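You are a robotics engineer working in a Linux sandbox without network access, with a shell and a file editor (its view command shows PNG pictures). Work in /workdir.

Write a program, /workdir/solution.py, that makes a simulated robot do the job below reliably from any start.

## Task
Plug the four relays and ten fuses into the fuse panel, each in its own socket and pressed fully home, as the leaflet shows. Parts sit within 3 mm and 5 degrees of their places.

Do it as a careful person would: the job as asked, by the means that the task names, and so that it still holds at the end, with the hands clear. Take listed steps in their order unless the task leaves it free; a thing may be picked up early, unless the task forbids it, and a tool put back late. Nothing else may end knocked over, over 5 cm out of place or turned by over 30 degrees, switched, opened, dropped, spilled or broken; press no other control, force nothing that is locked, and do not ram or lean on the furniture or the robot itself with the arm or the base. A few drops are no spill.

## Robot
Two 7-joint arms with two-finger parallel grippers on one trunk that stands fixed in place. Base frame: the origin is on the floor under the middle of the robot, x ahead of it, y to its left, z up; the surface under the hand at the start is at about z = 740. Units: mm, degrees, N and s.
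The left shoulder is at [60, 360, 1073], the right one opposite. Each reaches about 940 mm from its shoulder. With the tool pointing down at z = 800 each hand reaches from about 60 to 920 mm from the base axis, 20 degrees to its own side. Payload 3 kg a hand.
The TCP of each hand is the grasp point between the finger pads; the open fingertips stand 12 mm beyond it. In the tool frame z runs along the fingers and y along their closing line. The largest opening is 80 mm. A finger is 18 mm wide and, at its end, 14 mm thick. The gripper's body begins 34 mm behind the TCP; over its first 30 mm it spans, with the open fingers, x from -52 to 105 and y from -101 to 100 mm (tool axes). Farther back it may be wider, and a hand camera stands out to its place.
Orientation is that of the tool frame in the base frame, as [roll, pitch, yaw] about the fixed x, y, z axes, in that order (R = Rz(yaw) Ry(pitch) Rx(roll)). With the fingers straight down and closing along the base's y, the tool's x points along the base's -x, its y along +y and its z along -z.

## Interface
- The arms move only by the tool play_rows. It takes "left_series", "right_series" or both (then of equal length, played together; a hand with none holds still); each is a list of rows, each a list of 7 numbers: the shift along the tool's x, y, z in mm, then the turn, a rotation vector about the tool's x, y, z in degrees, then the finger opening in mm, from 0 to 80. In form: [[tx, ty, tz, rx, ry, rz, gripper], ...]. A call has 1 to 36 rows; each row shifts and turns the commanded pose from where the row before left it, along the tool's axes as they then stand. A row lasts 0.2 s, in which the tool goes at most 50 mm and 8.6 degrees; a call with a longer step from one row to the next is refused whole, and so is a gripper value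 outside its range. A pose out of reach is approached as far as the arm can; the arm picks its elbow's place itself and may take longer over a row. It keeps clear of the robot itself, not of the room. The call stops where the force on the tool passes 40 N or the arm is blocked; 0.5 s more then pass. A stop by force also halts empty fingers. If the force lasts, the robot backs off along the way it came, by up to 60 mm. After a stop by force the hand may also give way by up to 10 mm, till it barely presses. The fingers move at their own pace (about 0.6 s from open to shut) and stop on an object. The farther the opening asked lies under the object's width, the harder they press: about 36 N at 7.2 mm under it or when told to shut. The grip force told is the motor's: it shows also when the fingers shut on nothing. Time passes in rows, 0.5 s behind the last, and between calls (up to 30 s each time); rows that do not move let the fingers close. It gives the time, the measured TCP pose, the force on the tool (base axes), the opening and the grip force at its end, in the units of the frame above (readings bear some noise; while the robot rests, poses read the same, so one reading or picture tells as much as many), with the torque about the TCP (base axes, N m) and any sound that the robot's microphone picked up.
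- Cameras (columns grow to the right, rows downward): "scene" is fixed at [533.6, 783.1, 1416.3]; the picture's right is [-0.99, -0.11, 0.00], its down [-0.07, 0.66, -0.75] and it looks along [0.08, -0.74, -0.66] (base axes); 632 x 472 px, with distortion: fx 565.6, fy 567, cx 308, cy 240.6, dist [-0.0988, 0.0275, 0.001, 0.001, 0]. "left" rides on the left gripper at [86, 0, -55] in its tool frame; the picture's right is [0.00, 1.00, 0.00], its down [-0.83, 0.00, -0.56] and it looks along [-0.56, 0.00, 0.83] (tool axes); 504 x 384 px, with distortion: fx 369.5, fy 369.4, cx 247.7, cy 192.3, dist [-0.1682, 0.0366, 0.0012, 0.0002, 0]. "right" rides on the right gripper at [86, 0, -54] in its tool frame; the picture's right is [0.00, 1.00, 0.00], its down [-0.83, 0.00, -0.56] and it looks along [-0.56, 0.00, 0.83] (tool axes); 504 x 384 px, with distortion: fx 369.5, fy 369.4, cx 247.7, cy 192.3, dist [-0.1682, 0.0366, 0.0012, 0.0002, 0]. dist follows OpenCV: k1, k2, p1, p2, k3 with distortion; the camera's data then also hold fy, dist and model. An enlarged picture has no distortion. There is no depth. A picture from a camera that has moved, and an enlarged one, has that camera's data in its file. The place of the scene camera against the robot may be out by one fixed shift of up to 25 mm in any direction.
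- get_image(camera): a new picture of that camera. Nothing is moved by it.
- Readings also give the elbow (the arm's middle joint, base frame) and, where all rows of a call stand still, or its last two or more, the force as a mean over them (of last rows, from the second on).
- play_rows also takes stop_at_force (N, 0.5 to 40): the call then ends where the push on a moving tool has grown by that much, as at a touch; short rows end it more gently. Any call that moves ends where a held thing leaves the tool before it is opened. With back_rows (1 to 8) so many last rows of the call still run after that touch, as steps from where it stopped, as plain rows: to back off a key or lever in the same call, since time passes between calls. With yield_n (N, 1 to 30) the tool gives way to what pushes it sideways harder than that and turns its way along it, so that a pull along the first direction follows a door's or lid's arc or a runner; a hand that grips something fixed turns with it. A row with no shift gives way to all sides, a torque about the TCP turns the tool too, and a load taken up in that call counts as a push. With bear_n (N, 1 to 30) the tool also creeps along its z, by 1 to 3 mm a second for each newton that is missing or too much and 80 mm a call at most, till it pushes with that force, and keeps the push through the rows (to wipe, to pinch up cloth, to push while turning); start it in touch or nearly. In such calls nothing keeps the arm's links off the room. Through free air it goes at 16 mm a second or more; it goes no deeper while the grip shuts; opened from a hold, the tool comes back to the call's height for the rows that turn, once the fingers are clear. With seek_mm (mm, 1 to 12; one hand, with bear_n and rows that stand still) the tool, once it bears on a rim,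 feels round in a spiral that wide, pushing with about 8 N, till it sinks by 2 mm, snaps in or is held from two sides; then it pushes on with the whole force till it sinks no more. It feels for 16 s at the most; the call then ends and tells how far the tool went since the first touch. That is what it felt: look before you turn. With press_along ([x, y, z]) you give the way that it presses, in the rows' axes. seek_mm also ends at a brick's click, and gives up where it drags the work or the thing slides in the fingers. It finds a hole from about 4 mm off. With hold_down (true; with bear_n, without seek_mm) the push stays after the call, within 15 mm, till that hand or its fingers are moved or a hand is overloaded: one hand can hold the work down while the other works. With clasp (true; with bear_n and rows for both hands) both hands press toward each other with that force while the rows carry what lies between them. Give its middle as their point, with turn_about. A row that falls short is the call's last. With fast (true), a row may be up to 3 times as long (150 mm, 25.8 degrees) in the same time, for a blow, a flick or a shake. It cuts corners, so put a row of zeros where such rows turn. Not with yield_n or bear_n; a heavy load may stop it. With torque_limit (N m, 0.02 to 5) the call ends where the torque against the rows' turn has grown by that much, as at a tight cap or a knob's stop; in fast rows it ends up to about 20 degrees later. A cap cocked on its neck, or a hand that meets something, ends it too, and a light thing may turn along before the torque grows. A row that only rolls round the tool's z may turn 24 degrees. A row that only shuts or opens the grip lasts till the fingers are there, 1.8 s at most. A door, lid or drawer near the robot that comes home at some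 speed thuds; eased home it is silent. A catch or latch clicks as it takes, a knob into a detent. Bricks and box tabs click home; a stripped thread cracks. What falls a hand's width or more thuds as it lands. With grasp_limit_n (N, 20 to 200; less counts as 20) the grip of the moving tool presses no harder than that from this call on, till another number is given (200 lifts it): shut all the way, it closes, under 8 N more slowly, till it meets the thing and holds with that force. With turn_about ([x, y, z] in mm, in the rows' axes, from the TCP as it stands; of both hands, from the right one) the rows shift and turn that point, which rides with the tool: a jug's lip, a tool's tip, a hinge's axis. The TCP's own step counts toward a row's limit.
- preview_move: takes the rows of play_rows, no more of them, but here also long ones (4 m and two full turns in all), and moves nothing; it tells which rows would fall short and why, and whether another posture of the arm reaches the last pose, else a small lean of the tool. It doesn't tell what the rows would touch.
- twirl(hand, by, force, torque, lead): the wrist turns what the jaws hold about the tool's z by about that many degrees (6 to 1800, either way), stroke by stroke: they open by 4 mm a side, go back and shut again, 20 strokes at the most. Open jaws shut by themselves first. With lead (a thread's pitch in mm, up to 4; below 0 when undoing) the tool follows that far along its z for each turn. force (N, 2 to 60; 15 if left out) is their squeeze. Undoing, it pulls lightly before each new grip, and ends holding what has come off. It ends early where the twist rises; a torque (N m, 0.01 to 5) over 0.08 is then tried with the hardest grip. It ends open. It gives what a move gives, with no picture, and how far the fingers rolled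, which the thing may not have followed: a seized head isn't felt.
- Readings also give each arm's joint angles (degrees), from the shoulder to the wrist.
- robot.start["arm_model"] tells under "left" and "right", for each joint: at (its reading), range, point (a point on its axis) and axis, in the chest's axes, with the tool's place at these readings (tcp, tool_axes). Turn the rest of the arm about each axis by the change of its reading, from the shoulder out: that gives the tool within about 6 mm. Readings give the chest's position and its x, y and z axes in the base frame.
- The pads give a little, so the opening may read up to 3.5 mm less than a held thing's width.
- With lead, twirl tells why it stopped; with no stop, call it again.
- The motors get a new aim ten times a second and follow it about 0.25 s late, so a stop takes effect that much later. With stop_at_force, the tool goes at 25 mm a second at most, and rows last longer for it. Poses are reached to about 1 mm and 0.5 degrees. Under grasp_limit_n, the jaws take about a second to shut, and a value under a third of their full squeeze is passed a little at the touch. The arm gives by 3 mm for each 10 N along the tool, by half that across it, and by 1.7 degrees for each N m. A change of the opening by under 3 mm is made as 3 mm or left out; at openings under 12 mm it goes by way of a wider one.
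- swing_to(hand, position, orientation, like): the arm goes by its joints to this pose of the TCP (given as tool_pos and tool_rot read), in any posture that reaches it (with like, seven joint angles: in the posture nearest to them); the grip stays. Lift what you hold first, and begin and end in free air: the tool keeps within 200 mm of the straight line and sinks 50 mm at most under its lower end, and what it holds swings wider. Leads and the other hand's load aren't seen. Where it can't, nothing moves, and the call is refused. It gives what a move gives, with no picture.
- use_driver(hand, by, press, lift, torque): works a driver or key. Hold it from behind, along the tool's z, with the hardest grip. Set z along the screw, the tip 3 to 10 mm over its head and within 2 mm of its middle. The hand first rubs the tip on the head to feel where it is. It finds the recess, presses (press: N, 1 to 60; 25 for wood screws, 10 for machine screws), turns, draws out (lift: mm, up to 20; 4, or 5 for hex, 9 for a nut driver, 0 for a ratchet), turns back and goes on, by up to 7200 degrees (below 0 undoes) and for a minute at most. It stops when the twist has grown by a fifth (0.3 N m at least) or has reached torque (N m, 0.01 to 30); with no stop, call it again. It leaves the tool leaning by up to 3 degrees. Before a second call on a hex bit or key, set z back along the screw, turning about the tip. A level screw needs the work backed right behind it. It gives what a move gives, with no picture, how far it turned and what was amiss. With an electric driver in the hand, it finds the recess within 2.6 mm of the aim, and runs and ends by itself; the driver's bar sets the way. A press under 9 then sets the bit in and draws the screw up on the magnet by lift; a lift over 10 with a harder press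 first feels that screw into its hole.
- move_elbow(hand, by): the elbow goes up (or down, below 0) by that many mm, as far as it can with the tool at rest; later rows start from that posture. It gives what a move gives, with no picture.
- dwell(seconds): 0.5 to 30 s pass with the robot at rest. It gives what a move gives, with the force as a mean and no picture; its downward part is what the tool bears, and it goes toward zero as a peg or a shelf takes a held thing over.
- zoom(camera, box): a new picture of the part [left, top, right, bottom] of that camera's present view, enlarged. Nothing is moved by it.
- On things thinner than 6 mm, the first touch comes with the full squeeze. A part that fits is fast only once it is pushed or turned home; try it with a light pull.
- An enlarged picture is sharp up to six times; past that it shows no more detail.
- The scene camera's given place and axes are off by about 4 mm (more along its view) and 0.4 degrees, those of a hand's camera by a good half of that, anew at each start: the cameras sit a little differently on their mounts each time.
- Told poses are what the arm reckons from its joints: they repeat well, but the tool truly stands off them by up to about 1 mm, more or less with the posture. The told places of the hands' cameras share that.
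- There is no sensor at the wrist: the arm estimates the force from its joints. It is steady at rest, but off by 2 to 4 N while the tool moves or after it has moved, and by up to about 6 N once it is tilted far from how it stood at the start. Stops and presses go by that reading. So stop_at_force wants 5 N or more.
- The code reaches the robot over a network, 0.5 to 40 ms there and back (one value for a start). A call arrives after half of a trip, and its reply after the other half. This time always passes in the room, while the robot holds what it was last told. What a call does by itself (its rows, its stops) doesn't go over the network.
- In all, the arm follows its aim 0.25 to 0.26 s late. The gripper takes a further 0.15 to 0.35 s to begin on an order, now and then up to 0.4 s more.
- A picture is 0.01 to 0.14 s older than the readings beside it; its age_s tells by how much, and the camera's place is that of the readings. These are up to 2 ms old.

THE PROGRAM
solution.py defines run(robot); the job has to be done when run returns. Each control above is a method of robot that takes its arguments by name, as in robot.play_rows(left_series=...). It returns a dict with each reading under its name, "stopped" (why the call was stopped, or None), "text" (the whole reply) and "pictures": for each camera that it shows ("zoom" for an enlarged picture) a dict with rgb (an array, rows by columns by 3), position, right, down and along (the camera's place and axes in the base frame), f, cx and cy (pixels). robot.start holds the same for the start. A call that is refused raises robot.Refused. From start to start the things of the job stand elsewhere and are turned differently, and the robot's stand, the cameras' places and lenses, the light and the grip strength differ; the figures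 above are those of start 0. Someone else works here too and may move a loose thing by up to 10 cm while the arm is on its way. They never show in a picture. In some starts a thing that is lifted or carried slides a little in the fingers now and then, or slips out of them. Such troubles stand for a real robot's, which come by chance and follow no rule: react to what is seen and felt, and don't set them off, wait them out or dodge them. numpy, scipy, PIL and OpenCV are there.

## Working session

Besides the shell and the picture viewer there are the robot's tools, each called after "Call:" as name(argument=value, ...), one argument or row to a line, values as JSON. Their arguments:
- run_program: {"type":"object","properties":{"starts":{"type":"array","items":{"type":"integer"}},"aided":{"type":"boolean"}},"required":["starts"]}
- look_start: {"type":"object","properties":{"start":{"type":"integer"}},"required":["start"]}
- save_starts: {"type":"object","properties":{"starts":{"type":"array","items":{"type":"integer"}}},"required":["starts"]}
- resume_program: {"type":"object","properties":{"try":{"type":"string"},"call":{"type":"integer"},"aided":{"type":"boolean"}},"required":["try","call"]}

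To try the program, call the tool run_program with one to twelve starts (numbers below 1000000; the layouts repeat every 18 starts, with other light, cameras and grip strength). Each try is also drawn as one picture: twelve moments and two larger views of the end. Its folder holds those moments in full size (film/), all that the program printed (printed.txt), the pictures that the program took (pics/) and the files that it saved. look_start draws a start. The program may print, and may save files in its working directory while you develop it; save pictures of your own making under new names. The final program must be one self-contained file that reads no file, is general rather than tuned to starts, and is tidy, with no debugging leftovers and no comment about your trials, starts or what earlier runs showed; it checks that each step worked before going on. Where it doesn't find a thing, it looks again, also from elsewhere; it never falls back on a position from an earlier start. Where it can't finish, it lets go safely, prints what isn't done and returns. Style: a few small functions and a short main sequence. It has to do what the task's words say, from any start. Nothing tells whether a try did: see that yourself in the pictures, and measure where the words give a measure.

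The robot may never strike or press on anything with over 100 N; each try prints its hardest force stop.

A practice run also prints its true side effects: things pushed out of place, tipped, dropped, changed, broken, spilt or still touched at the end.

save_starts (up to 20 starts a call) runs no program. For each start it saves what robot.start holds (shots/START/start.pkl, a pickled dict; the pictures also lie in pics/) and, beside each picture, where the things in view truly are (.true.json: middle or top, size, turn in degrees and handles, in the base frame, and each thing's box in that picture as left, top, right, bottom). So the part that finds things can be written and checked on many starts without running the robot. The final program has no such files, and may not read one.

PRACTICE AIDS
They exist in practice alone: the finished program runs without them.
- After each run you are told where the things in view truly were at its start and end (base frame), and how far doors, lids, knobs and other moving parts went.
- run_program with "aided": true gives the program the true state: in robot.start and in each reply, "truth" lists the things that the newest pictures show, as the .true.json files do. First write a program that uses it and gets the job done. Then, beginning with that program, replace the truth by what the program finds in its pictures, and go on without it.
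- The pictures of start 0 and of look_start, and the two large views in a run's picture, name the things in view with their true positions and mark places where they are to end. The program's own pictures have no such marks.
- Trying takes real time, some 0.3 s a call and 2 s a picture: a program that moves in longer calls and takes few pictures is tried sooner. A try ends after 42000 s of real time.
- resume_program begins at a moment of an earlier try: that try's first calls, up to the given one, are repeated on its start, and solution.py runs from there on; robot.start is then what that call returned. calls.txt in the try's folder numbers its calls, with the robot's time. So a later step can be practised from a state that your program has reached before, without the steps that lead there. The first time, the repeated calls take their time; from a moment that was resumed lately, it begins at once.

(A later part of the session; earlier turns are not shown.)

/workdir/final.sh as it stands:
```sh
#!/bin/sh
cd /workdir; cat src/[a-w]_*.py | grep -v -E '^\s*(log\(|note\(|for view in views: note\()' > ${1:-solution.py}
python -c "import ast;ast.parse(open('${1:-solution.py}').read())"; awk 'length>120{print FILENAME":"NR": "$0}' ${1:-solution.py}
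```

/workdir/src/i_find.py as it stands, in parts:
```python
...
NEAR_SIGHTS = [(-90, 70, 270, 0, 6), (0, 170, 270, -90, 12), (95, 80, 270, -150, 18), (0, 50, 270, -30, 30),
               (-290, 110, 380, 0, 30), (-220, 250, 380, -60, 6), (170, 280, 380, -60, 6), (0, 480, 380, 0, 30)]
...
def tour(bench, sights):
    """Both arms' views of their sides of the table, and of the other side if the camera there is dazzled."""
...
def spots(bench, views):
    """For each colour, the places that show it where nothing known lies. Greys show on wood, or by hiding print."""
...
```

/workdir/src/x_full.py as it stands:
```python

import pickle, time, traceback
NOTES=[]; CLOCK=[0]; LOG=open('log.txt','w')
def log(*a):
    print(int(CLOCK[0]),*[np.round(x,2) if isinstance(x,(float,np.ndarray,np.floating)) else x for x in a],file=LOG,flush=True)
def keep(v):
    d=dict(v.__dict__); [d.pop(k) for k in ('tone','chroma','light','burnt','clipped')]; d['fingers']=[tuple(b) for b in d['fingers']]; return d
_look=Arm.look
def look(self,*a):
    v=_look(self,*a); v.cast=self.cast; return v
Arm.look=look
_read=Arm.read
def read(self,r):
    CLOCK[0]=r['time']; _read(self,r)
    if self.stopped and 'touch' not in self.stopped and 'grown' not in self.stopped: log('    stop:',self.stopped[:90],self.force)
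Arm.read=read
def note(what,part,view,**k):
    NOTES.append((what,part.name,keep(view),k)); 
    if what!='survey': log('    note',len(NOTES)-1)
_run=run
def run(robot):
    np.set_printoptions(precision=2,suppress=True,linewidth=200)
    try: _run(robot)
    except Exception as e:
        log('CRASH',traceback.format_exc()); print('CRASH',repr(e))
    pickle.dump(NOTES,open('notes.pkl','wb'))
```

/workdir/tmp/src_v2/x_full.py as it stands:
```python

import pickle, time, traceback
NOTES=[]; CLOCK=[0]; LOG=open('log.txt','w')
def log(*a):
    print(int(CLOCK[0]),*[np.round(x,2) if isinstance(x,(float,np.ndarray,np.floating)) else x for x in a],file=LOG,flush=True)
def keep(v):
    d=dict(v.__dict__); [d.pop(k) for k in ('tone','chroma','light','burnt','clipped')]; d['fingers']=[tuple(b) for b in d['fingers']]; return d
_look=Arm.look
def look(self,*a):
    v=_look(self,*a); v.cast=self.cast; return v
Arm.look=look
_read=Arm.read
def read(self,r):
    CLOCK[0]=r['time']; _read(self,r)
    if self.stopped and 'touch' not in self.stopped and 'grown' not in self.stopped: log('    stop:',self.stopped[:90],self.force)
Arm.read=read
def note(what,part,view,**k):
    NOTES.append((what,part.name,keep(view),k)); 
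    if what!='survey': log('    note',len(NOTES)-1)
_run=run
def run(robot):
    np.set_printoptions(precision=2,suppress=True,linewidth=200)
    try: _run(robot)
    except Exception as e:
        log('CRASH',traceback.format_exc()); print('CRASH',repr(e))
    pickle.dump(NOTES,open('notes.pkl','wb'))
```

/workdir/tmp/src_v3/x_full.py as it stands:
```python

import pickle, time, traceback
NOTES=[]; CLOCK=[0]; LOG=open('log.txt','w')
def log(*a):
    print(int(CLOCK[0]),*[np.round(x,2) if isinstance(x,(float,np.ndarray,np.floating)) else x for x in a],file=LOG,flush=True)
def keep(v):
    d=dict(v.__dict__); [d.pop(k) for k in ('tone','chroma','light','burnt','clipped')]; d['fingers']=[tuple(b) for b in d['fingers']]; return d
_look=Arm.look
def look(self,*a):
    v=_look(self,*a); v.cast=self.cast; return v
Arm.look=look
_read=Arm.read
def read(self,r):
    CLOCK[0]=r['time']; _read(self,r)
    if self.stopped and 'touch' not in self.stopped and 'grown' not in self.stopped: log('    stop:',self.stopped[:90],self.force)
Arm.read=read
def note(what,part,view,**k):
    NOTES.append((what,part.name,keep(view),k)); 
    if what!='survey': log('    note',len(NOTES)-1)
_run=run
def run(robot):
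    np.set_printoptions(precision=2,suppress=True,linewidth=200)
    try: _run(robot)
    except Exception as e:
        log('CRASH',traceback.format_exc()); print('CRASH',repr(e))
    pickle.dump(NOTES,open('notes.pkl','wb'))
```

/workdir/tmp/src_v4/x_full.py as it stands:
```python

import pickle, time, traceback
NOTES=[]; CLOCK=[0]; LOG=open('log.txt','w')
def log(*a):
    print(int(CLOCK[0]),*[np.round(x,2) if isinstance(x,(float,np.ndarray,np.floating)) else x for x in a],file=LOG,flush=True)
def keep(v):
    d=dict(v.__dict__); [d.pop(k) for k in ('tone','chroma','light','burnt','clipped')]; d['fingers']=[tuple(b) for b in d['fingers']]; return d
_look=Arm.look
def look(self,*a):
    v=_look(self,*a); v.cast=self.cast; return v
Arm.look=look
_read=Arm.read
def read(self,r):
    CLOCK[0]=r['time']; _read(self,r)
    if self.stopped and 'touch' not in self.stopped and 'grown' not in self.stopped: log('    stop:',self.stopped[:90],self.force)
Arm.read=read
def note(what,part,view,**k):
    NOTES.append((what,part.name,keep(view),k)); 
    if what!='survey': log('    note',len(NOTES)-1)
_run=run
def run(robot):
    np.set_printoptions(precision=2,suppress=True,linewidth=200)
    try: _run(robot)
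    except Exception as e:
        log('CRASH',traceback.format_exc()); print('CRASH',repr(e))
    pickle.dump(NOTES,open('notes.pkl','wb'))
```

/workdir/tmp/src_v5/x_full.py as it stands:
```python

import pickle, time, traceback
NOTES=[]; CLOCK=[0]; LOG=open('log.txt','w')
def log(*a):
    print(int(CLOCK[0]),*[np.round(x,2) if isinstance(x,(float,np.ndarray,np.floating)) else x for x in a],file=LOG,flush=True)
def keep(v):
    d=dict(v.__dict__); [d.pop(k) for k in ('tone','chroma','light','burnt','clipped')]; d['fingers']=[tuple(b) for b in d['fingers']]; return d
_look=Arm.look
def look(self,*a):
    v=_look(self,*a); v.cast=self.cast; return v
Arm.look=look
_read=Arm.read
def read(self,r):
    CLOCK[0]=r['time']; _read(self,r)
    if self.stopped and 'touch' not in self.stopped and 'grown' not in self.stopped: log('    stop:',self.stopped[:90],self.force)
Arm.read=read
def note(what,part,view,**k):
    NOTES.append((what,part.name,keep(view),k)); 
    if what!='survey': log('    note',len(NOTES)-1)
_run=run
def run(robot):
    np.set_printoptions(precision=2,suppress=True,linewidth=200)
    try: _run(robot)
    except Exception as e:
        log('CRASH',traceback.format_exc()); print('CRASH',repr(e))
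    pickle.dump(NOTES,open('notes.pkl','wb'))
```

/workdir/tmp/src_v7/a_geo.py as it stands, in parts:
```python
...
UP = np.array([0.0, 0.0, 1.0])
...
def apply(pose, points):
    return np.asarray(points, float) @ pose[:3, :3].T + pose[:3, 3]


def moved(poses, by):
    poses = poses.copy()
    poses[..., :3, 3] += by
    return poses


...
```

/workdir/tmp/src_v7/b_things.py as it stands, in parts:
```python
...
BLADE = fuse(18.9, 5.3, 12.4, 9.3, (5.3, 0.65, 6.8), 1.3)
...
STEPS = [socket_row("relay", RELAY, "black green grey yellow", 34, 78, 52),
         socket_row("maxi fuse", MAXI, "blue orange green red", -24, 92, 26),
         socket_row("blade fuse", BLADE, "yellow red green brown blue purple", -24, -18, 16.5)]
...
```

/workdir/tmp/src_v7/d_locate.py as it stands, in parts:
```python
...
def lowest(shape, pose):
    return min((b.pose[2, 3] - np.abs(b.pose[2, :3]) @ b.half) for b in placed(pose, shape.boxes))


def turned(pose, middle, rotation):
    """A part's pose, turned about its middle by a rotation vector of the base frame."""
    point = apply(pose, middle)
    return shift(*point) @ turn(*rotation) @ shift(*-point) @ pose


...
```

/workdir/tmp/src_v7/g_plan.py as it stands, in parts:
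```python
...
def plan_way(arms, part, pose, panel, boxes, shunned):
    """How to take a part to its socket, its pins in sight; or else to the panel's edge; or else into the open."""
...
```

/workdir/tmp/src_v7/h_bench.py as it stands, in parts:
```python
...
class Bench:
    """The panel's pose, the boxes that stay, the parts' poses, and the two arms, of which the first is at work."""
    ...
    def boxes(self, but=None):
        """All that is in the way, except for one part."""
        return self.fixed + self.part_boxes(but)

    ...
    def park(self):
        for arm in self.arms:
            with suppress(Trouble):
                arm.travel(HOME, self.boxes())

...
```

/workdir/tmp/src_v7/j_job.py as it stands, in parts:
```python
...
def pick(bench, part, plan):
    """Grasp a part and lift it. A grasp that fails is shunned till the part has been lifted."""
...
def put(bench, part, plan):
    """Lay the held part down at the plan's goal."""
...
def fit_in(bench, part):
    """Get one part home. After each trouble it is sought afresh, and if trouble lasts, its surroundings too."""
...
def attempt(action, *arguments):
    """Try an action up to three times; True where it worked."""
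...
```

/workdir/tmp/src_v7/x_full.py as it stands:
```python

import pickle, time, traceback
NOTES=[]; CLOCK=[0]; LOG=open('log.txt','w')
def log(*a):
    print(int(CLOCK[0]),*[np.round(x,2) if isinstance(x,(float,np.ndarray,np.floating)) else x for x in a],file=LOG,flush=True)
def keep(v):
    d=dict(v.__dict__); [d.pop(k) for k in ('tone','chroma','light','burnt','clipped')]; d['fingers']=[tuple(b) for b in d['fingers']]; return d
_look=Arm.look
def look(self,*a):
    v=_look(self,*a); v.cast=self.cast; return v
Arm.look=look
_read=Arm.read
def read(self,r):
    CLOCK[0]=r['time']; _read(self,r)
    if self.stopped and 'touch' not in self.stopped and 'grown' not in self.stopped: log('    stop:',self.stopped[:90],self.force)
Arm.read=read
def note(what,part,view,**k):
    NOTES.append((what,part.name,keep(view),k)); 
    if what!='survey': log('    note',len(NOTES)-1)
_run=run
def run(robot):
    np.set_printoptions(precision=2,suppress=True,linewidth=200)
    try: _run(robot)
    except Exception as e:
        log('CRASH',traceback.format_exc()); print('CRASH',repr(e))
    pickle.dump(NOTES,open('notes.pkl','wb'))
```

```bash
cd /workdir && cp src/x_full.py src/x_edge.py && cat >> src/x_edge.py <<'EOF'

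def _run(robot):
    bench = Bench(robot)
    attempt(take_stock, bench)
    for part, y in ((STEPS[2], -150), (STEPS[0], 30)):
        for part in part:
            old = bench.poses[part.name]
            plan = plan_way(bench.arms, part, old, bench.panel, bench.boxes(part), [])
            if plan and plan.goal[2, 2] < 0.9 and abs(old[2, 2]) < 0.05 and lowest(part.shape, old) < 742:
                break
        pick(bench, part, plan)
        target = apply(bench.panel, [-368 if part.shape is BLADE else -362, y, -50])
        for yaw in (0, 60, -60, 120, -120, 180):
            rest = turned(old, part.shape.middle, yaw * UP)
            rest = moved(rest, (target - apply(rest, part.shape.middle)) * [1, 1, 0])
            try:
                put(bench, part, plan._replace(goal=rest)); break
            except Trouble as t:
                print("put", yaw, t)
        print(part.name, "laid at", apply(bench.poses[part.name], part.shape.middle).round())
        bench.poses[part.name] = old
        if part.shape is BLADE:
            views = tour(bench, NEAR_SIGHTS)
            print("near views", len(views), {c: np.round(p).tolist() for c, p in spots(bench, views).items() if p})
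        fit_in(bench, part)
        print(part.name, "home", part.name in bench.home)
    bench.park()
EOF
./build.sh edge
```

```text
(no output)
```

Call:
run_program(
  starts=[7,11],
)

```text
start 7: the program ran to its end; ended at 819 s after 405 calls; force stops 1, the hardest at 40 N; side effects: none; picture: runs/066_start7/film.png
truly, at the start (base frame, mm): black relay middle [498.0, 14.0, 759.0], turned -179.0 degrees; green relay middle [441.0, 167.0, 754.0], turned 36.0 degrees; grey relay middle [734.0, 122.0, 754.0], turned -144.0 degrees; yellow relay middle [717.0, 304.0, 754.0], turned 78.0 degrees; blue maxi fuse middle [740.0, -243.0, 744.0], turned 88.0 degrees; orange maxi fuse middle [705.0, -185.0, 744.0], turned -17.0 degrees; green maxi fuse middle [717.0, -330.0, 744.0], turned 153.0 degrees; red maxi fuse middle [490.0, -320.0, 744.0], turned 16.0 degrees; yellow blade fuse middle [692.0, -86.0, 749.0], turned -125.0 degrees; red blade fuse middle [472.0, -146.0, 743.0], turned 101.0 degrees; green blade fuse middle [678.0, -54.0, 743.0], turned -155.0 degrees; brown blade fuse middle [467.0, -209.0, 743.0], turned -9.0 degrees; blue blade fuse middle [729.0, 67.0, 743.0], turned -170.0 degrees; purple blade fuse middle [433.0, 42.0, 743.0], turned -136.0 degrees; relay holder middle [585.0, 255.0, 749.0], turned -90.0 degrees; fuse holder middle [570.0, -306.0, 749.0], turned -87.0 degrees
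truly, at the end (base frame, mm): black relay middle [498.0, 14.0, 759.0], turned -179.0 degrees; green relay middle [619.0, 25.0, 798.0], turned -90.0 degrees; grey relay middle [734.0, 122.0, 754.0], turned -144.0 degrees; yellow relay middle [717.0, 304.0, 754.0], turned 78.0 degrees; blue maxi fuse middle [740.0, -243.0, 744.0], turned 88.0 degrees; orange maxi fuse middle [705.0, -185.0, 744.0], turned -17.0 degrees; green maxi fuse middle [717.0, -330.0, 744.0], turned 153.0 degrees; red maxi fuse middle [490.0, -320.0, 744.0], turned 16.0 degrees; yellow blade fuse middle [561.0, -18.0, 793.0], turned -90.0 degrees; red blade fuse middle [472.0, -146.0, 743.0], turned 101.0 degrees; green blade fuse middle [678.0, -54.0, 743.0], turned -155.0 degrees; brown blade fuse middle [467.0, -209.0, 743.0], turned -9.0 degrees; blue blade fuse middle [729.0, 67.0, 743.0], turned -170.0 degrees; purple blade fuse middle [433.0, 42.0, 743.0], turned -136.0 degrees; fuse holder middle [570.0, -306.0, 749.0], turned -87.0 degrees; relay holder middle [585.0, 255.0, 749.0], turned -90.0 degrees
yellow blade fuse laid at [ 217. -151.  750.]
near views 16 {'yellow': [[218.0, -152.0, 747.0], [703.0, 291.0, 747.0]]}
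yellow blade fuse: it is not where it was; trying again
yellow blade fuse: the arm fell short; trying again
yellow blade fuse home True
green relay laid at [223.  29. 754.]
green relay: it is not where it was; trying again
green relay: the arm fell short; trying again
green relay home True

start 11: the program ran to its end; ended at 625 s after 313 calls; force stops 0; side effects: none; picture: runs/066_start11/film.png
truly, at the start (base frame, mm): black relay middle [612.0, 105.0, 754.0], turned 8.0 degrees; green relay middle [588.0, 8.0, 754.0], turned -42.0 degrees; grey relay middle [867.0, 418.0, 754.0], turned -164.0 degrees; yellow relay middle [827.0, 239.0, 754.0], turned 65.0 degrees; blue maxi fuse middle [878.0, -214.0, 744.0], turned -152.0 degrees; orange maxi fuse middle [780.0, -117.0, 744.0], turned -163.0 degrees; green maxi fuse middle [823.0, 73.0, 749.0], turned 0.0 degrees; red maxi fuse middle [543.0, -75.0, 744.0], turned -122.0 degrees; yellow blade fuse middle [600.0, -247.0, 743.0], turned -57.0 degrees; red blade fuse middle [770.0, -368.0, 743.0], turned 133.0 degrees; green blade fuse middle [819.0, -29.0, 745.0], turned 4.0 degrees; brown blade fuse middle [819.0, -337.0, 743.0], turned 82.0 degrees; blue blade fuse middle [862.0, -95.0, 743.0], turned -45.0 degrees; purple blade fuse middle [813.0, -191.0, 743.0], turned 133.0 degrees; fuse holder middle [735.0, -225.0, 749.0], turned -90.0 degrees; relay holder middle [735.0, 305.0, 749.0], turned -90.0 degrees
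truly, at the end (base frame, mm): black relay middle [769.0, 128.0, 797.0], turned -90.0 degrees; green relay middle [588.0, 8.0, 754.0], turned -42.0 degrees; grey relay middle [867.0, 418.0, 754.0], turned -164.0 degrees; yellow relay middle [827.0, 239.0, 754.0], turned 65.0 degrees; blue maxi fuse middle [878.0, -214.0, 744.0], turned -152.0 degrees; orange maxi fuse middle [780.0, -117.0, 744.0], turned -163.0 degrees; green maxi fuse middle [823.0, 73.0, 749.0], turned 0.0 degrees; red maxi fuse middle [543.0, -75.0, 744.0], turned -122.0 degrees; yellow blade fuse middle [711.0, 32.0, 793.0], turned -90.0 degrees; red blade fuse middle [770.0, -368.0, 743.0], turned 133.0 degrees; green blade fuse middle [819.0, -29.0, 745.0], turned 4.0 degrees; brown blade fuse middle [819.0, -337.0, 743.0], turned 82.0 degrees; blue blade fuse middle [862.0, -95.0, 743.0], turned -45.0 degrees; purple blade fuse middle [813.0, -191.0, 743.0], turned 133.0 degrees
yellow blade fuse laid at [366. -98. 743.]
near views 16 {'green': [[814.0, 92.0, 753.0]], 'yellow': [[367.0, -97.0, 747.0], [824.0, 216.0, 747.0]]}
yellow blade fuse: it is not where it was; trying again
yellow blade fuse home True
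black relay laid at [373.  82. 754.]
black relay: it is not where it was; trying again
black relay home True
```

```bash
cd /workdir && cp tmp/final_v7.py solution.py && grep -h -v -E "note|bear" runs/066_*/log.txt | cut -c1-200 | awk '/^[0-9]+ pick/{f=1} f' | grep -v -E "^[0-9]+ inspect.*zzz" | head -150
```

```text
265 pick yellow blade fuse right lean 0.0 w 18.9 4.5 [ 598.56 -245.03  753.09]
269   moved [-0.18 -0.16  0.01] 0.09 1.78 0.97
274     stop: stopped in row 4 (right hand): the force on the tool changed by as much as was asked; the  [-1.8  0.8 -1.4]
274  touch True True [ 0.42  0.38 -0.5 ] -0.0
275  shut 18.0 [-4.8   0.    9.55]
282     stop: stopped in row 6 (right hand): the force on the tool changed by as much as was asked; the  [-0.7  0.9 -2.1]
282  put True [-0.02  0.36 -0.29] 18.0
354 pick yellow blade fuse right lean 0.0 w 18.9 4.5 [ 598.56 -245.03  753.09]
357   moved [5.12 1.28 0.  ] -0.0 -0.75 0.0
357 TROUBLE yellow blade fuse it is not where it was 
363 inspect ['yellow blade fuse'] -> yellow blade fuse [ 587.45 -254.06  753.39] [0. 0. 1.] -0.51 0.0 0.0 0.03 [-10.3 -10.3  13. ] 0.0
385 inspect ['blue maxi fuse'] -> blue maxi fuse [855.04 -96.74 768.05] [0.1  0.2  0.97] 0.08 0.37 0.38 -0.34 [ 3.12  8.29 27.66] 0.0
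401 inspect ['yellow blade fuse', 'yellow relay'] -> yellow blade fuse [365.88 -98.42 742.86] [-0.01  1.   -0.01] 1.66 0.99 1.0 -0.14 [-3.44  1.67  2.47] 0.0
415 inspect ['green maxi fuse'] -> green maxi fuse [815.33 -31.2  742.31] [-0.  1. -0.] 0.24 0.33 None -0.43 [-0.67 14.32  1.93] 0.08
415 pick yellow blade fuse right lean 70.0 w 18.9 4.5 [360.39 -89.68 753.65]
436   moved [ 0.49 -0.16  0.02] 0.29 1.6 0.92
441     stop: stopped in row 4 (right hand): the force on the tool changed by as much as was asked; the  [-3.1 -0.3 -0.7]
441  touch True True [-0.13 -0.13 -0.97] 0.0
442  shut 18.0 [-3.36 -0.   18.8 ]
452     stop: stopped in row 6 (right hand): the force on the tool changed by as much as was asked; the  [ 0.1 -0.4 -1.9]
452  ref [ 0.63  0.4  -0.46] [ 0.1 -0.4 -1.9]
452  sight [ 0.59 -0.42 -0.07] part [-0.09  0.42  0.41 -0.1  -0.13 -0.03] 0.69 0.85
460  probe (0.4, 0) [-0.02  0.05] depth 2.45 [-1.5 -1.  14.1]
464  push [ 0.06  0.09  0.08 -0.78  0.45  0.09] [-2.5 -1.1 21.7] True 18.0
468 pick black relay right lean 0.0 w 27.9 4.5 [603.65 103.33 758.84]
474   moved [-0.    0.56 -0.05] -0.13 1.61 0.96
478  touch False False [0.25 0.6  0.51] 0.46
479  shut 28.1 [15.04  0.    5.06]
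486     stop: stopped in row 5 (right hand): the force on the tool changed by as much as was asked; the  [-0.4  0.9 -1.3]
486  put True [ 0.6   0.61 -0.25] 28.1
488 pick black relay right lean 0.0 w 27.9 4.5 [603.65 103.33 758.84]
493   moved [-8.03 -0.32  0.  ] 0.15 -0.9 0.0
493 TROUBLE black relay it is not where it was 
504 inspect ['black relay'] -> black relay [620.18 105.52 767.48] [-0.08 -0.22  0.97] -0.5 0.07 0.12 -0.05 [13.56  1.81 27.1 ] 0.0
523 inspect ['green blade fuse'] -> green blade fuse [797.81 120.58 798.39] [ 0.    0.05 -1.  ] 0.47 0.66 0.47 -1.0 [ 5.17 -1.42  8.  ] 0.0
533 inspect ['black relay', 'grey relay'] -> black relay [372.14  82.91 754.35] [-0. -1. -0.] 1.7 0.91 0.92 -0.43 [ 1.72 13.89 13.96] 0.0
545 inspect ['yellow relay'] -> yellow relay [708.81  21.53 803.93] [ 1. -0.  0.] 0.36 0.43 0.11 -0.77 [  0.97 -19.53  13.54] 0.06
565 inspect ['green blade fuse'] -> green blade fuse [795.67  71.96 800.4 ] [-0.02 -0.01 -1.  ] 0.53 0.61 0.14 -0.84 [  1.36 -10.56  10.01] 0.0
565 pick black relay left lean 80.0 w 27.9 4.5 [366.24  82.14 756.36]
583   moved [ 0.66 -0.58 -0.08] 0.22 1.47 1.0
587  touch False False [ 0.3   0.26 -0.27] -0.27
588  shut 28.1 [ 1.26  0.   18.12]
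601     stop: stopped in row 6 (left hand): the force on the tool changed by as much as was asked; the c [-0.1  0.1 -1.4]
601  ref [ 0.84 -0.22 -0.46] [-0.1  0.1 -1.4]
601  sight [ 0.05 -0.78 -0.02] part [-0.23 -0.22  0.47  0.99  0.37 -0.27] 0.49 0.9
610  probe (0.4, 0) [-0.14  0.24] depth 5.8 [ 0.   3.8 12.5]
616  push [-0.01  0.24  0.5  -0.   -0.68 -0.08] [-2.9  3.5 22.7] True 28.1
3 first [586.34   0.24 787.72   0.27  -0.1   -0.16] 0.91
10     stop: stopped in row 11 (right hand): the force on the tool changed by as much as was asked; the [2.5 1.3 1.3]
18 cal [ 88.17  -0.5  -56.14 -26.89 -26.66  86.94] [585.54  -0.66 790.81   0.    -0.01  -0.04]
31 cast [0.02 0.03] False [0. 0. 0. 0. 0.]
40     stop: stopped in row 12 (left hand): the force on the tool changed by as much as was asked; the  [ 0.6 -1.   0.3]
48 cal [ 87.75  -0.06 -58.83 -26.71 -26.88  87.12] [584.78  -0.22 790.45   0.    -0.01   0.05]
63 cast [-0.02 -0.01] False [0. 0. 0. 0. 0.]
89 white 0.91 [0.86 0.8  0.8  0.86]
89 furniture [896.93 -84.45  -5.  ] [584.79 255.79   0.  ] [ 568.79 -306.21    3.  ]
104 inspect ['green relay', 'green maxi fuse', 'green blade fuse'] -> green maxi fuse [ 723.05 -333.59  744.97] [-0.01  1.   -0.01] 1.78 0.98 1.0 -0.51 [ 0.42 -1.89  4.47] 0.0
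120 inspect ['red maxi fuse', 'red blade fuse'] -> red maxi fuse [ 484.21 -322.23  744.72] [ 0.  1. -0.] 1.61 0.96 1.0 -0.56 [ 0.13 -1.85  4.22] 0.0
130 inspect ['blue maxi fuse', 'blue blade fuse'] -> blue maxi fuse [ 740.93 -250.09  744.98] [-0.    1.   -0.02] 1.72 0.91 1.0 -0.45 [ 0.27 -1.6   4.49] 0.0
144 inspect ['brown blade fuse'] -> brown blade fuse [ 464.67 -209.31  743.71] [-0.    1.   -0.01] 1.59 0.92 0.99 -0.5 [ 0.79 -2.73  3.21] 0.0
151 inspect ['orange maxi fuse'] -> orange maxi fuse [ 699.52 -184.31  745.  ] [ 0.  1. -0.] 1.84 0.92 0.99 -0.37 [ 0.38 -2.2   4.51] 0.0
160 inspect ['red blade fuse'] -> red blade fuse [ 473.33 -149.93  743.56] [ 0.  1. -0.] 1.59 0.91 1.0 -0.47 [-0.68 -1.4   3.06] 0.0
168 inspect ['yellow relay', 'yellow blade fuse'] -> yellow blade fuse [695.19 -90.34 751.47] [-1.  0.  0.] 1.54 0.86 0.93 -0.19 [-2.37 -2.52 10.98] 0.0
180 inspect ['green relay', 'green blade fuse'] -> green blade fuse [679.12 -51.7  743.25] [ 0.01  1.   -0.01] 1.56 0.99 1.0 -0.32 [ 0.96 -2.29  2.75] 0.0
194 inspect ['black relay', 'grey relay'] -> black relay [494.21  13.48 757.38] [ 0.   -0.95 -0.3 ] 1.46 0.84 0.96 -0.62 [ 1.95 -2.13 16.88] 0.0
214 inspect ['purple blade fuse'] -> purple blade fuse [435.42  44.46 743.1 ] [ 0.  1. -0.] 1.65 0.91 1.0 -0.16 [ 0.15 -0.82  2.6 ] 0.0
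220 inspect ['blue blade fuse'] -> blue blade fuse [732.2   67.97 742.49] [ 0.02  1.   -0.01] 1.27 0.87 0.99 -0.34 [ 0.09 -0.26  1.99] 0.0
227 inspect ['grey relay'] -> grey relay [737.03 125.04 754.63] [ 0. -1.  0.] 1.99 0.86 1.0 0.09 [-3.6  -1.58 14.13] 0.0
238 inspect ['green relay'] -> green relay [435.29 163.77 754.44] [ 0.   -1.    0.05] 2.08 0.87 0.96 -0.24 [-7.18 -4.08 13.94] 0.0
246 inspect ['yellow relay'] -> yellow relay [716.13 298.8  754.8 ] [-0. -1. -0.] 2.08 0.84 1.0 0.08 [-4.71 -0.7  14.3 ] 0.0
246 pick yellow blade fuse left lean 0.0 w 5.3 6.06 [684.24 -85.42 756.2 ]
264   moved [-1.01  2.41  0.  ] -0.47 1.5 0.88
268  touch False False [ 0.13  0.12 -0.  ] 0.0
269  shut 4.7 [-5.65  0.    6.34]
277     stop: stopped in row 6 (left hand): the force on the tool changed by as much as was asked; the c [-0.6 -1.4  0.7]
277  put True [ 0.17 -0.74  0.2 ] 4.7
319 pick yellow blade fuse right lean 0.0 w 5.3 6.06 [684.24 -85.42 756.2 ]
353   moved [ 4.99 -1.48  0.  ] 10.07 -0.44 0.14
353 TROUBLE yellow blade fuse it is not where it was 
359 inspect ['yellow blade fuse'] -> yellow blade fuse [706.29 -81.74 753.76] [ 0. -0.  1.] 0.21 0.52 None -1.09 [11.1   8.6  13.26] 0.0
379 inspect ['green relay', 'green maxi fuse'] -> green relay [624.45 -81.9  806.31] [-0.05 -0.01  1.  ] 0.32 0.67 0.01 -0.56 [-20.5   -1.04  18.85] 0.0
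406 inspect ['yellow blade fuse'] -> yellow blade fuse [721.77 286.56 750.67] [-0.99 -0.03 -0.1 ] 0.81 0.95 None 0.1 [10.4   7.21 10.18] 0.59
460 inspect ['yellow blade fuse'] -> yellow blade fuse [ 218.43 -151.31  751.21] [-1. -0. -0.] 1.33 0.87 0.99 -0.24 [-0.85 -0.74 10.71] 0.0
465 pick yellow blade fuse left lean 70.0 w 19.2 4.5 [ 208.9  -159.08  753.76]
468 REFUSED left [ 39.8  20.    1.2 101.4 -18.3  89.7 -17.6] [ 89.89  68.16   0.73  62.59 -35.3  111.52 -27.1 ] [ 502.2    60.8   997.4   -79.58 -127.3   -31.57] [ 184.79 -193.82  781.15 -112.31  -58.
471   after [ 68.3  54.3  10.7  73.9 -36.3 107.6 -20.7] [98.28 79.6  70.46 14.17 -9.83 -9.08] None
471 STOPPED left None [ 68.3  54.3  10.7  73.9 -36.3 107.6 -20.7] [ 89.89  68.16   0.73  62.59 -35.3  111.52 -27.1 ] [ 307.1  -157.2   849.4  -107.    -79.42  -63.51] [ 184.79 -193.82  781.15 -112.31 
471 TROUBLE yellow blade fuse the arm fell short 
480 inspect ['yellow blade fuse'] -> yellow blade fuse [ 218.03 -151.55  750.34] [-1. -0. -0.] 1.31 0.85 0.99 -0.26 [-0.4  -0.24  9.84] 0.0
498 pick yellow blade fuse left lean 0.0 w 5.3 4.5 [ 219.26 -152.41  753.2 ]
503   moved [-1.09  0.21  0.  ] 0.88 2.18 0.99
507     stop: stopped in row 4 (left hand): the force on the tool changed by as much as was asked; the c [-1.1 -0.3 -0.1]
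507  touch True True [ 0.22 -0.12 -0.8 ] -0.0
508  shut 5.5 [7.95 0.   2.45]
516     stop: stopped in row 6 (left hand): the force on the tool passed its limit at 40 N (the readings [-1.4 -0.3  0.5]
516  put True [-0.26 -0.16  0.1 ] 5.5
528 inspect ['yellow blade fuse'] -> yellow blade fuse [366.25 -30.   749.75] [-1. -0. -0.] 1.4 0.91 0.96 0.1 [1.7  0.57 9.25] 0.0
528 pick yellow blade fuse right lean 20.0 w 19.2 4.5 [362.75 -39.99 761.55]
536   moved [ 0.32 -1.14 -0.  ] 0.26 1.62 1.0
540  touch False False [-0.22 -0.56  0.15] 0.17
541  shut 18.3 [-5.96  2.8  14.66]
542 REFUSED right [  38.3   16.1   13.4  146.7   77.     9.  -114.6] [  4.44  20.34  10.76 134.    92.5   62.47  27.38] [ 362.6   -41.7   806.8  -116.19  116.77   20.48] [514.42 -82.01 888.67 -83.68 -
548   after [ 11.5  20.1   3.3 133.9  93.4  65.   27.7] [ 0.27  0.28 -0.51  0.28  0.1   0.1 ] None
553     stop: stopped in row 6 (right hand): the force on the tool changed by as much as was asked; the  [3.3 0.6 1.7]
553  put True [0.18 0.31 0.23] 18.3
556 pick yellow blade fuse right lean 80.0 w 18.9 4.5 [525.77 -69.96 802.08]
565   moved [0.08 0.55 0.03] -0.1 1.5 0.86
569  touch True False [ 0.65 -0.5  -1.02] 1.96
571  shut 17.9 [-5.21  0.   17.16]
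583     stop: stopped in row 6 (right hand): the force on the tool changed by as much as was asked; the  [1.2 2.4 0.8]
583  ref [0.8  0.92 0.05] [1.2 2.4 0.8]
583  sight [ 1.36 -0.37  0.23] part [ 0.05 -0.39  0.22  0.92 -0.07  0.05] 0.65 0.8
583  sight [ 1.36 -0.37  0.23] part [  0.06  -1.48   0.   -18.16  -0.06  -0.04] 0.73 0.63
591  probe (0.4, 0) [0.43 0.88] depth 1.99 [ 0.8  6.2 13.6]
596  push [ 0.06  0.14  0.32  0.82 -0.68  0.2 ] [-0.2  2.7 25. ] True 17.9
599 pick green relay right lean 0.0 w 27.9 4.5 [437.72 165.53 758.95]
608   moved [ 2.1  -0.71 -0.04] -0.32 1.75 0.92
612  touch False False [-0.23 -0.41  0.19] 0.15
613  shut 28.1 [-9.97  0.    4.57]
620     stop: stopped in row 6 (right hand): the force on the tool changed by as much as was asked; the  [3.1 1.7 2.8]
620  put True [ 0.54 -0.27 -0.44] 28.1
624 pick green relay right lean 0.0 w 27.9 4.5 [437.72 165.53 758.95]
629   moved [-2.24  0.    0.  ] -0.0 -0.66 0.0
629 TROUBLE green relay it is not where it was 
640 inspect ['green relay'] -> green relay [415.78 140.25 765.47] [0.03 0.22 0.98] -0.53 0.0 0.0 0.04 [-19.51 -23.51  24.97] 0.0
667 inspect ['green relay', 'green maxi fuse', 'green blade fuse'] -> green relay [222.41  28.77 754.86] [-0. -1. -0.] 1.96 0.9 0.91 -0.41 [ 1.39  1.15 14.36] 0.0
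683 inspect ['yellow relay'] -> yellow relay [562.2  -31.71 805.15] [-0.34 -0.94 -0.01] 0.22 0.42 0.06 -1.2 [ -2.44 -23.86  14.7 ] 0.02
703 inspect ['red maxi fuse'] -> red maxi fuse [ 478.21 -151.34  749.44] [-0.  0. -1.] -0.1 0.2 0.61 -0.44 [  1.07 -15.48   8.94] 0.08
703 pick green relay right lean 80.0 w 27.9 4.5 [220.02  27.04 756.47]
716 REFUSED right [  79.     4.5   29.2  166.5 -106.6   79.4   -9.8] [  92.66   33.65    4.14  155.97 -120.55   86.8     7.14] [ 124.3     0.1   896.9  -116.37  -38.04  -97.93] [ 184.17    0.98  776.2
718   after [  76.4   32.1   18.7  157.8 -122.6   92.1    2.4] [ 9.99 -6.1  -8.52 -0.36 -0.78  0.66] None
718 STOPPED right None [  76.4   32.1   18.7  157.8 -122.6   92.1    2.4] [  92.66   33.65    4.14  155.97 -120.55   86.8     7.14] [ 175.2     2.    787.6  -117.77  -37.21  -97.13] [ 184.17    0.98  
718 TROUBLE green relay the arm fell short 
729 inspect ['green relay'] -> green relay [223.37  29.   754.06] [-0.01 -1.   -0.01] 2.08 0.86 0.94 -0.26 [ 0.97  0.23 13.57] 0.0
743 pick green relay left lean 0.0 w 27.9 4.5 [220.94  27.24 758.95]
752   moved [-0.85  0.28 -0.04] -0.21 1.95 0.96
756  touch False False [-0.18 -0.33  0.09] 0.05
757  shut 28.1 [15.78  0.    4.45]
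765     stop: stopped in row 5 (left hand): the force on the tool changed by as much as was asked; the c [-0.6 -2.6  1.2]
765  put True [ 0.37 -0.59 -0.08] 28.1
770  roll [1.87 1.36 1.42 1.55]
776 pick green relay right lean 80.0 w 27.9 4.5 [535.41 -56.05 806.41]
781   moved [ 0.91 -0.41  0.1 ] 0.31 1.84 0.99
785  touch False False [ 0.18 -0.61  0.49] 0.54
787  shut 28.1 [ 0.79  0.   18.37]
797     stop: stopped in row 6 (right hand): the force on the tool changed by as much as was asked; the  [2.3 1.2 1.2]
797  ref [ 0.56  0.   -0.19] [2.3 1.2 1.2]
797  sight [ 1.16 -0.69  0.18] part [ 0.18 -1.29  0.39 -1.94 -0.08  0.52] 0.87 0.97
805  probe (0.4, 0) [ 0.07 -1.51] depth 5.14 [ 5.7  0.6 12.5]
811  push [ 0.1  -1.31  0.37  0.13 -0.52  0.23] [ 3.4  1.2 27.8] True 28.1
```

```bash
cd /workdir && ./final.sh && cp solution.py tmp/final_v8.py && rm -rf tmp/src_v8 && cp -r src tmp/src_v8 && diff tmp/final_v7.py solution.py; python tmp/lint.py solution.py | grep -v shadows; grep -n -E "log\(|note\(|open\(|traceback|pickle" solution.py; ls runs | grep -c start110; tail -12 solution.py
```

```text
1176c1176
<                (-220, 250, 380, -60, 6), (170, 280, 380, -60, 6), (0, 480, 380, 0, 30)]
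---
>                (-290, 110, 380, 0, 30), (-220, 250, 380, -60, 6), (170, 280, 380, -60, 6), (0, 480, 380, 0, 30)]
1211c1211,1212
<     return level_grid(apply(panel, [0, 0, height - PANEL_HEIGHT]), 570, 2)[115:-115]
---
>     """Points over the table, from its front edge to behind the leaflet's foot."""
>     return level_grid(apply(panel, [0, 0, height - PANEL_HEIGHT]), 570, 2)[97:-115]
unused globals ['run']
long fit_about 28
unused attrs set()
functions 161
288:# Hues as log(red / green) and log(green / blue); greys as ranges of log brightness against the table's wood.
307:        self.tone = np.log(cv2.GaussianBlur(self.rgb.astype(np.float32), (0, 0), 0.8) + 25)
312:        logs = np.log(smooth + 12)
1
            return


def run(robot):
    bench, due = Bench(robot), []
    if attempt(take_stock, bench):
        for step in STEPS:
            due += step
            complete(bench, due)
    bench.park()
    undone = [part.name for part in PARTS if part.name not in bench.home]
    print("Not done: " + ", ".join(undone) if undone else "All relays and fuses are home.")
```

```bash
cd /workdir && ls runs | grep start110
```

```text
022_start110
```

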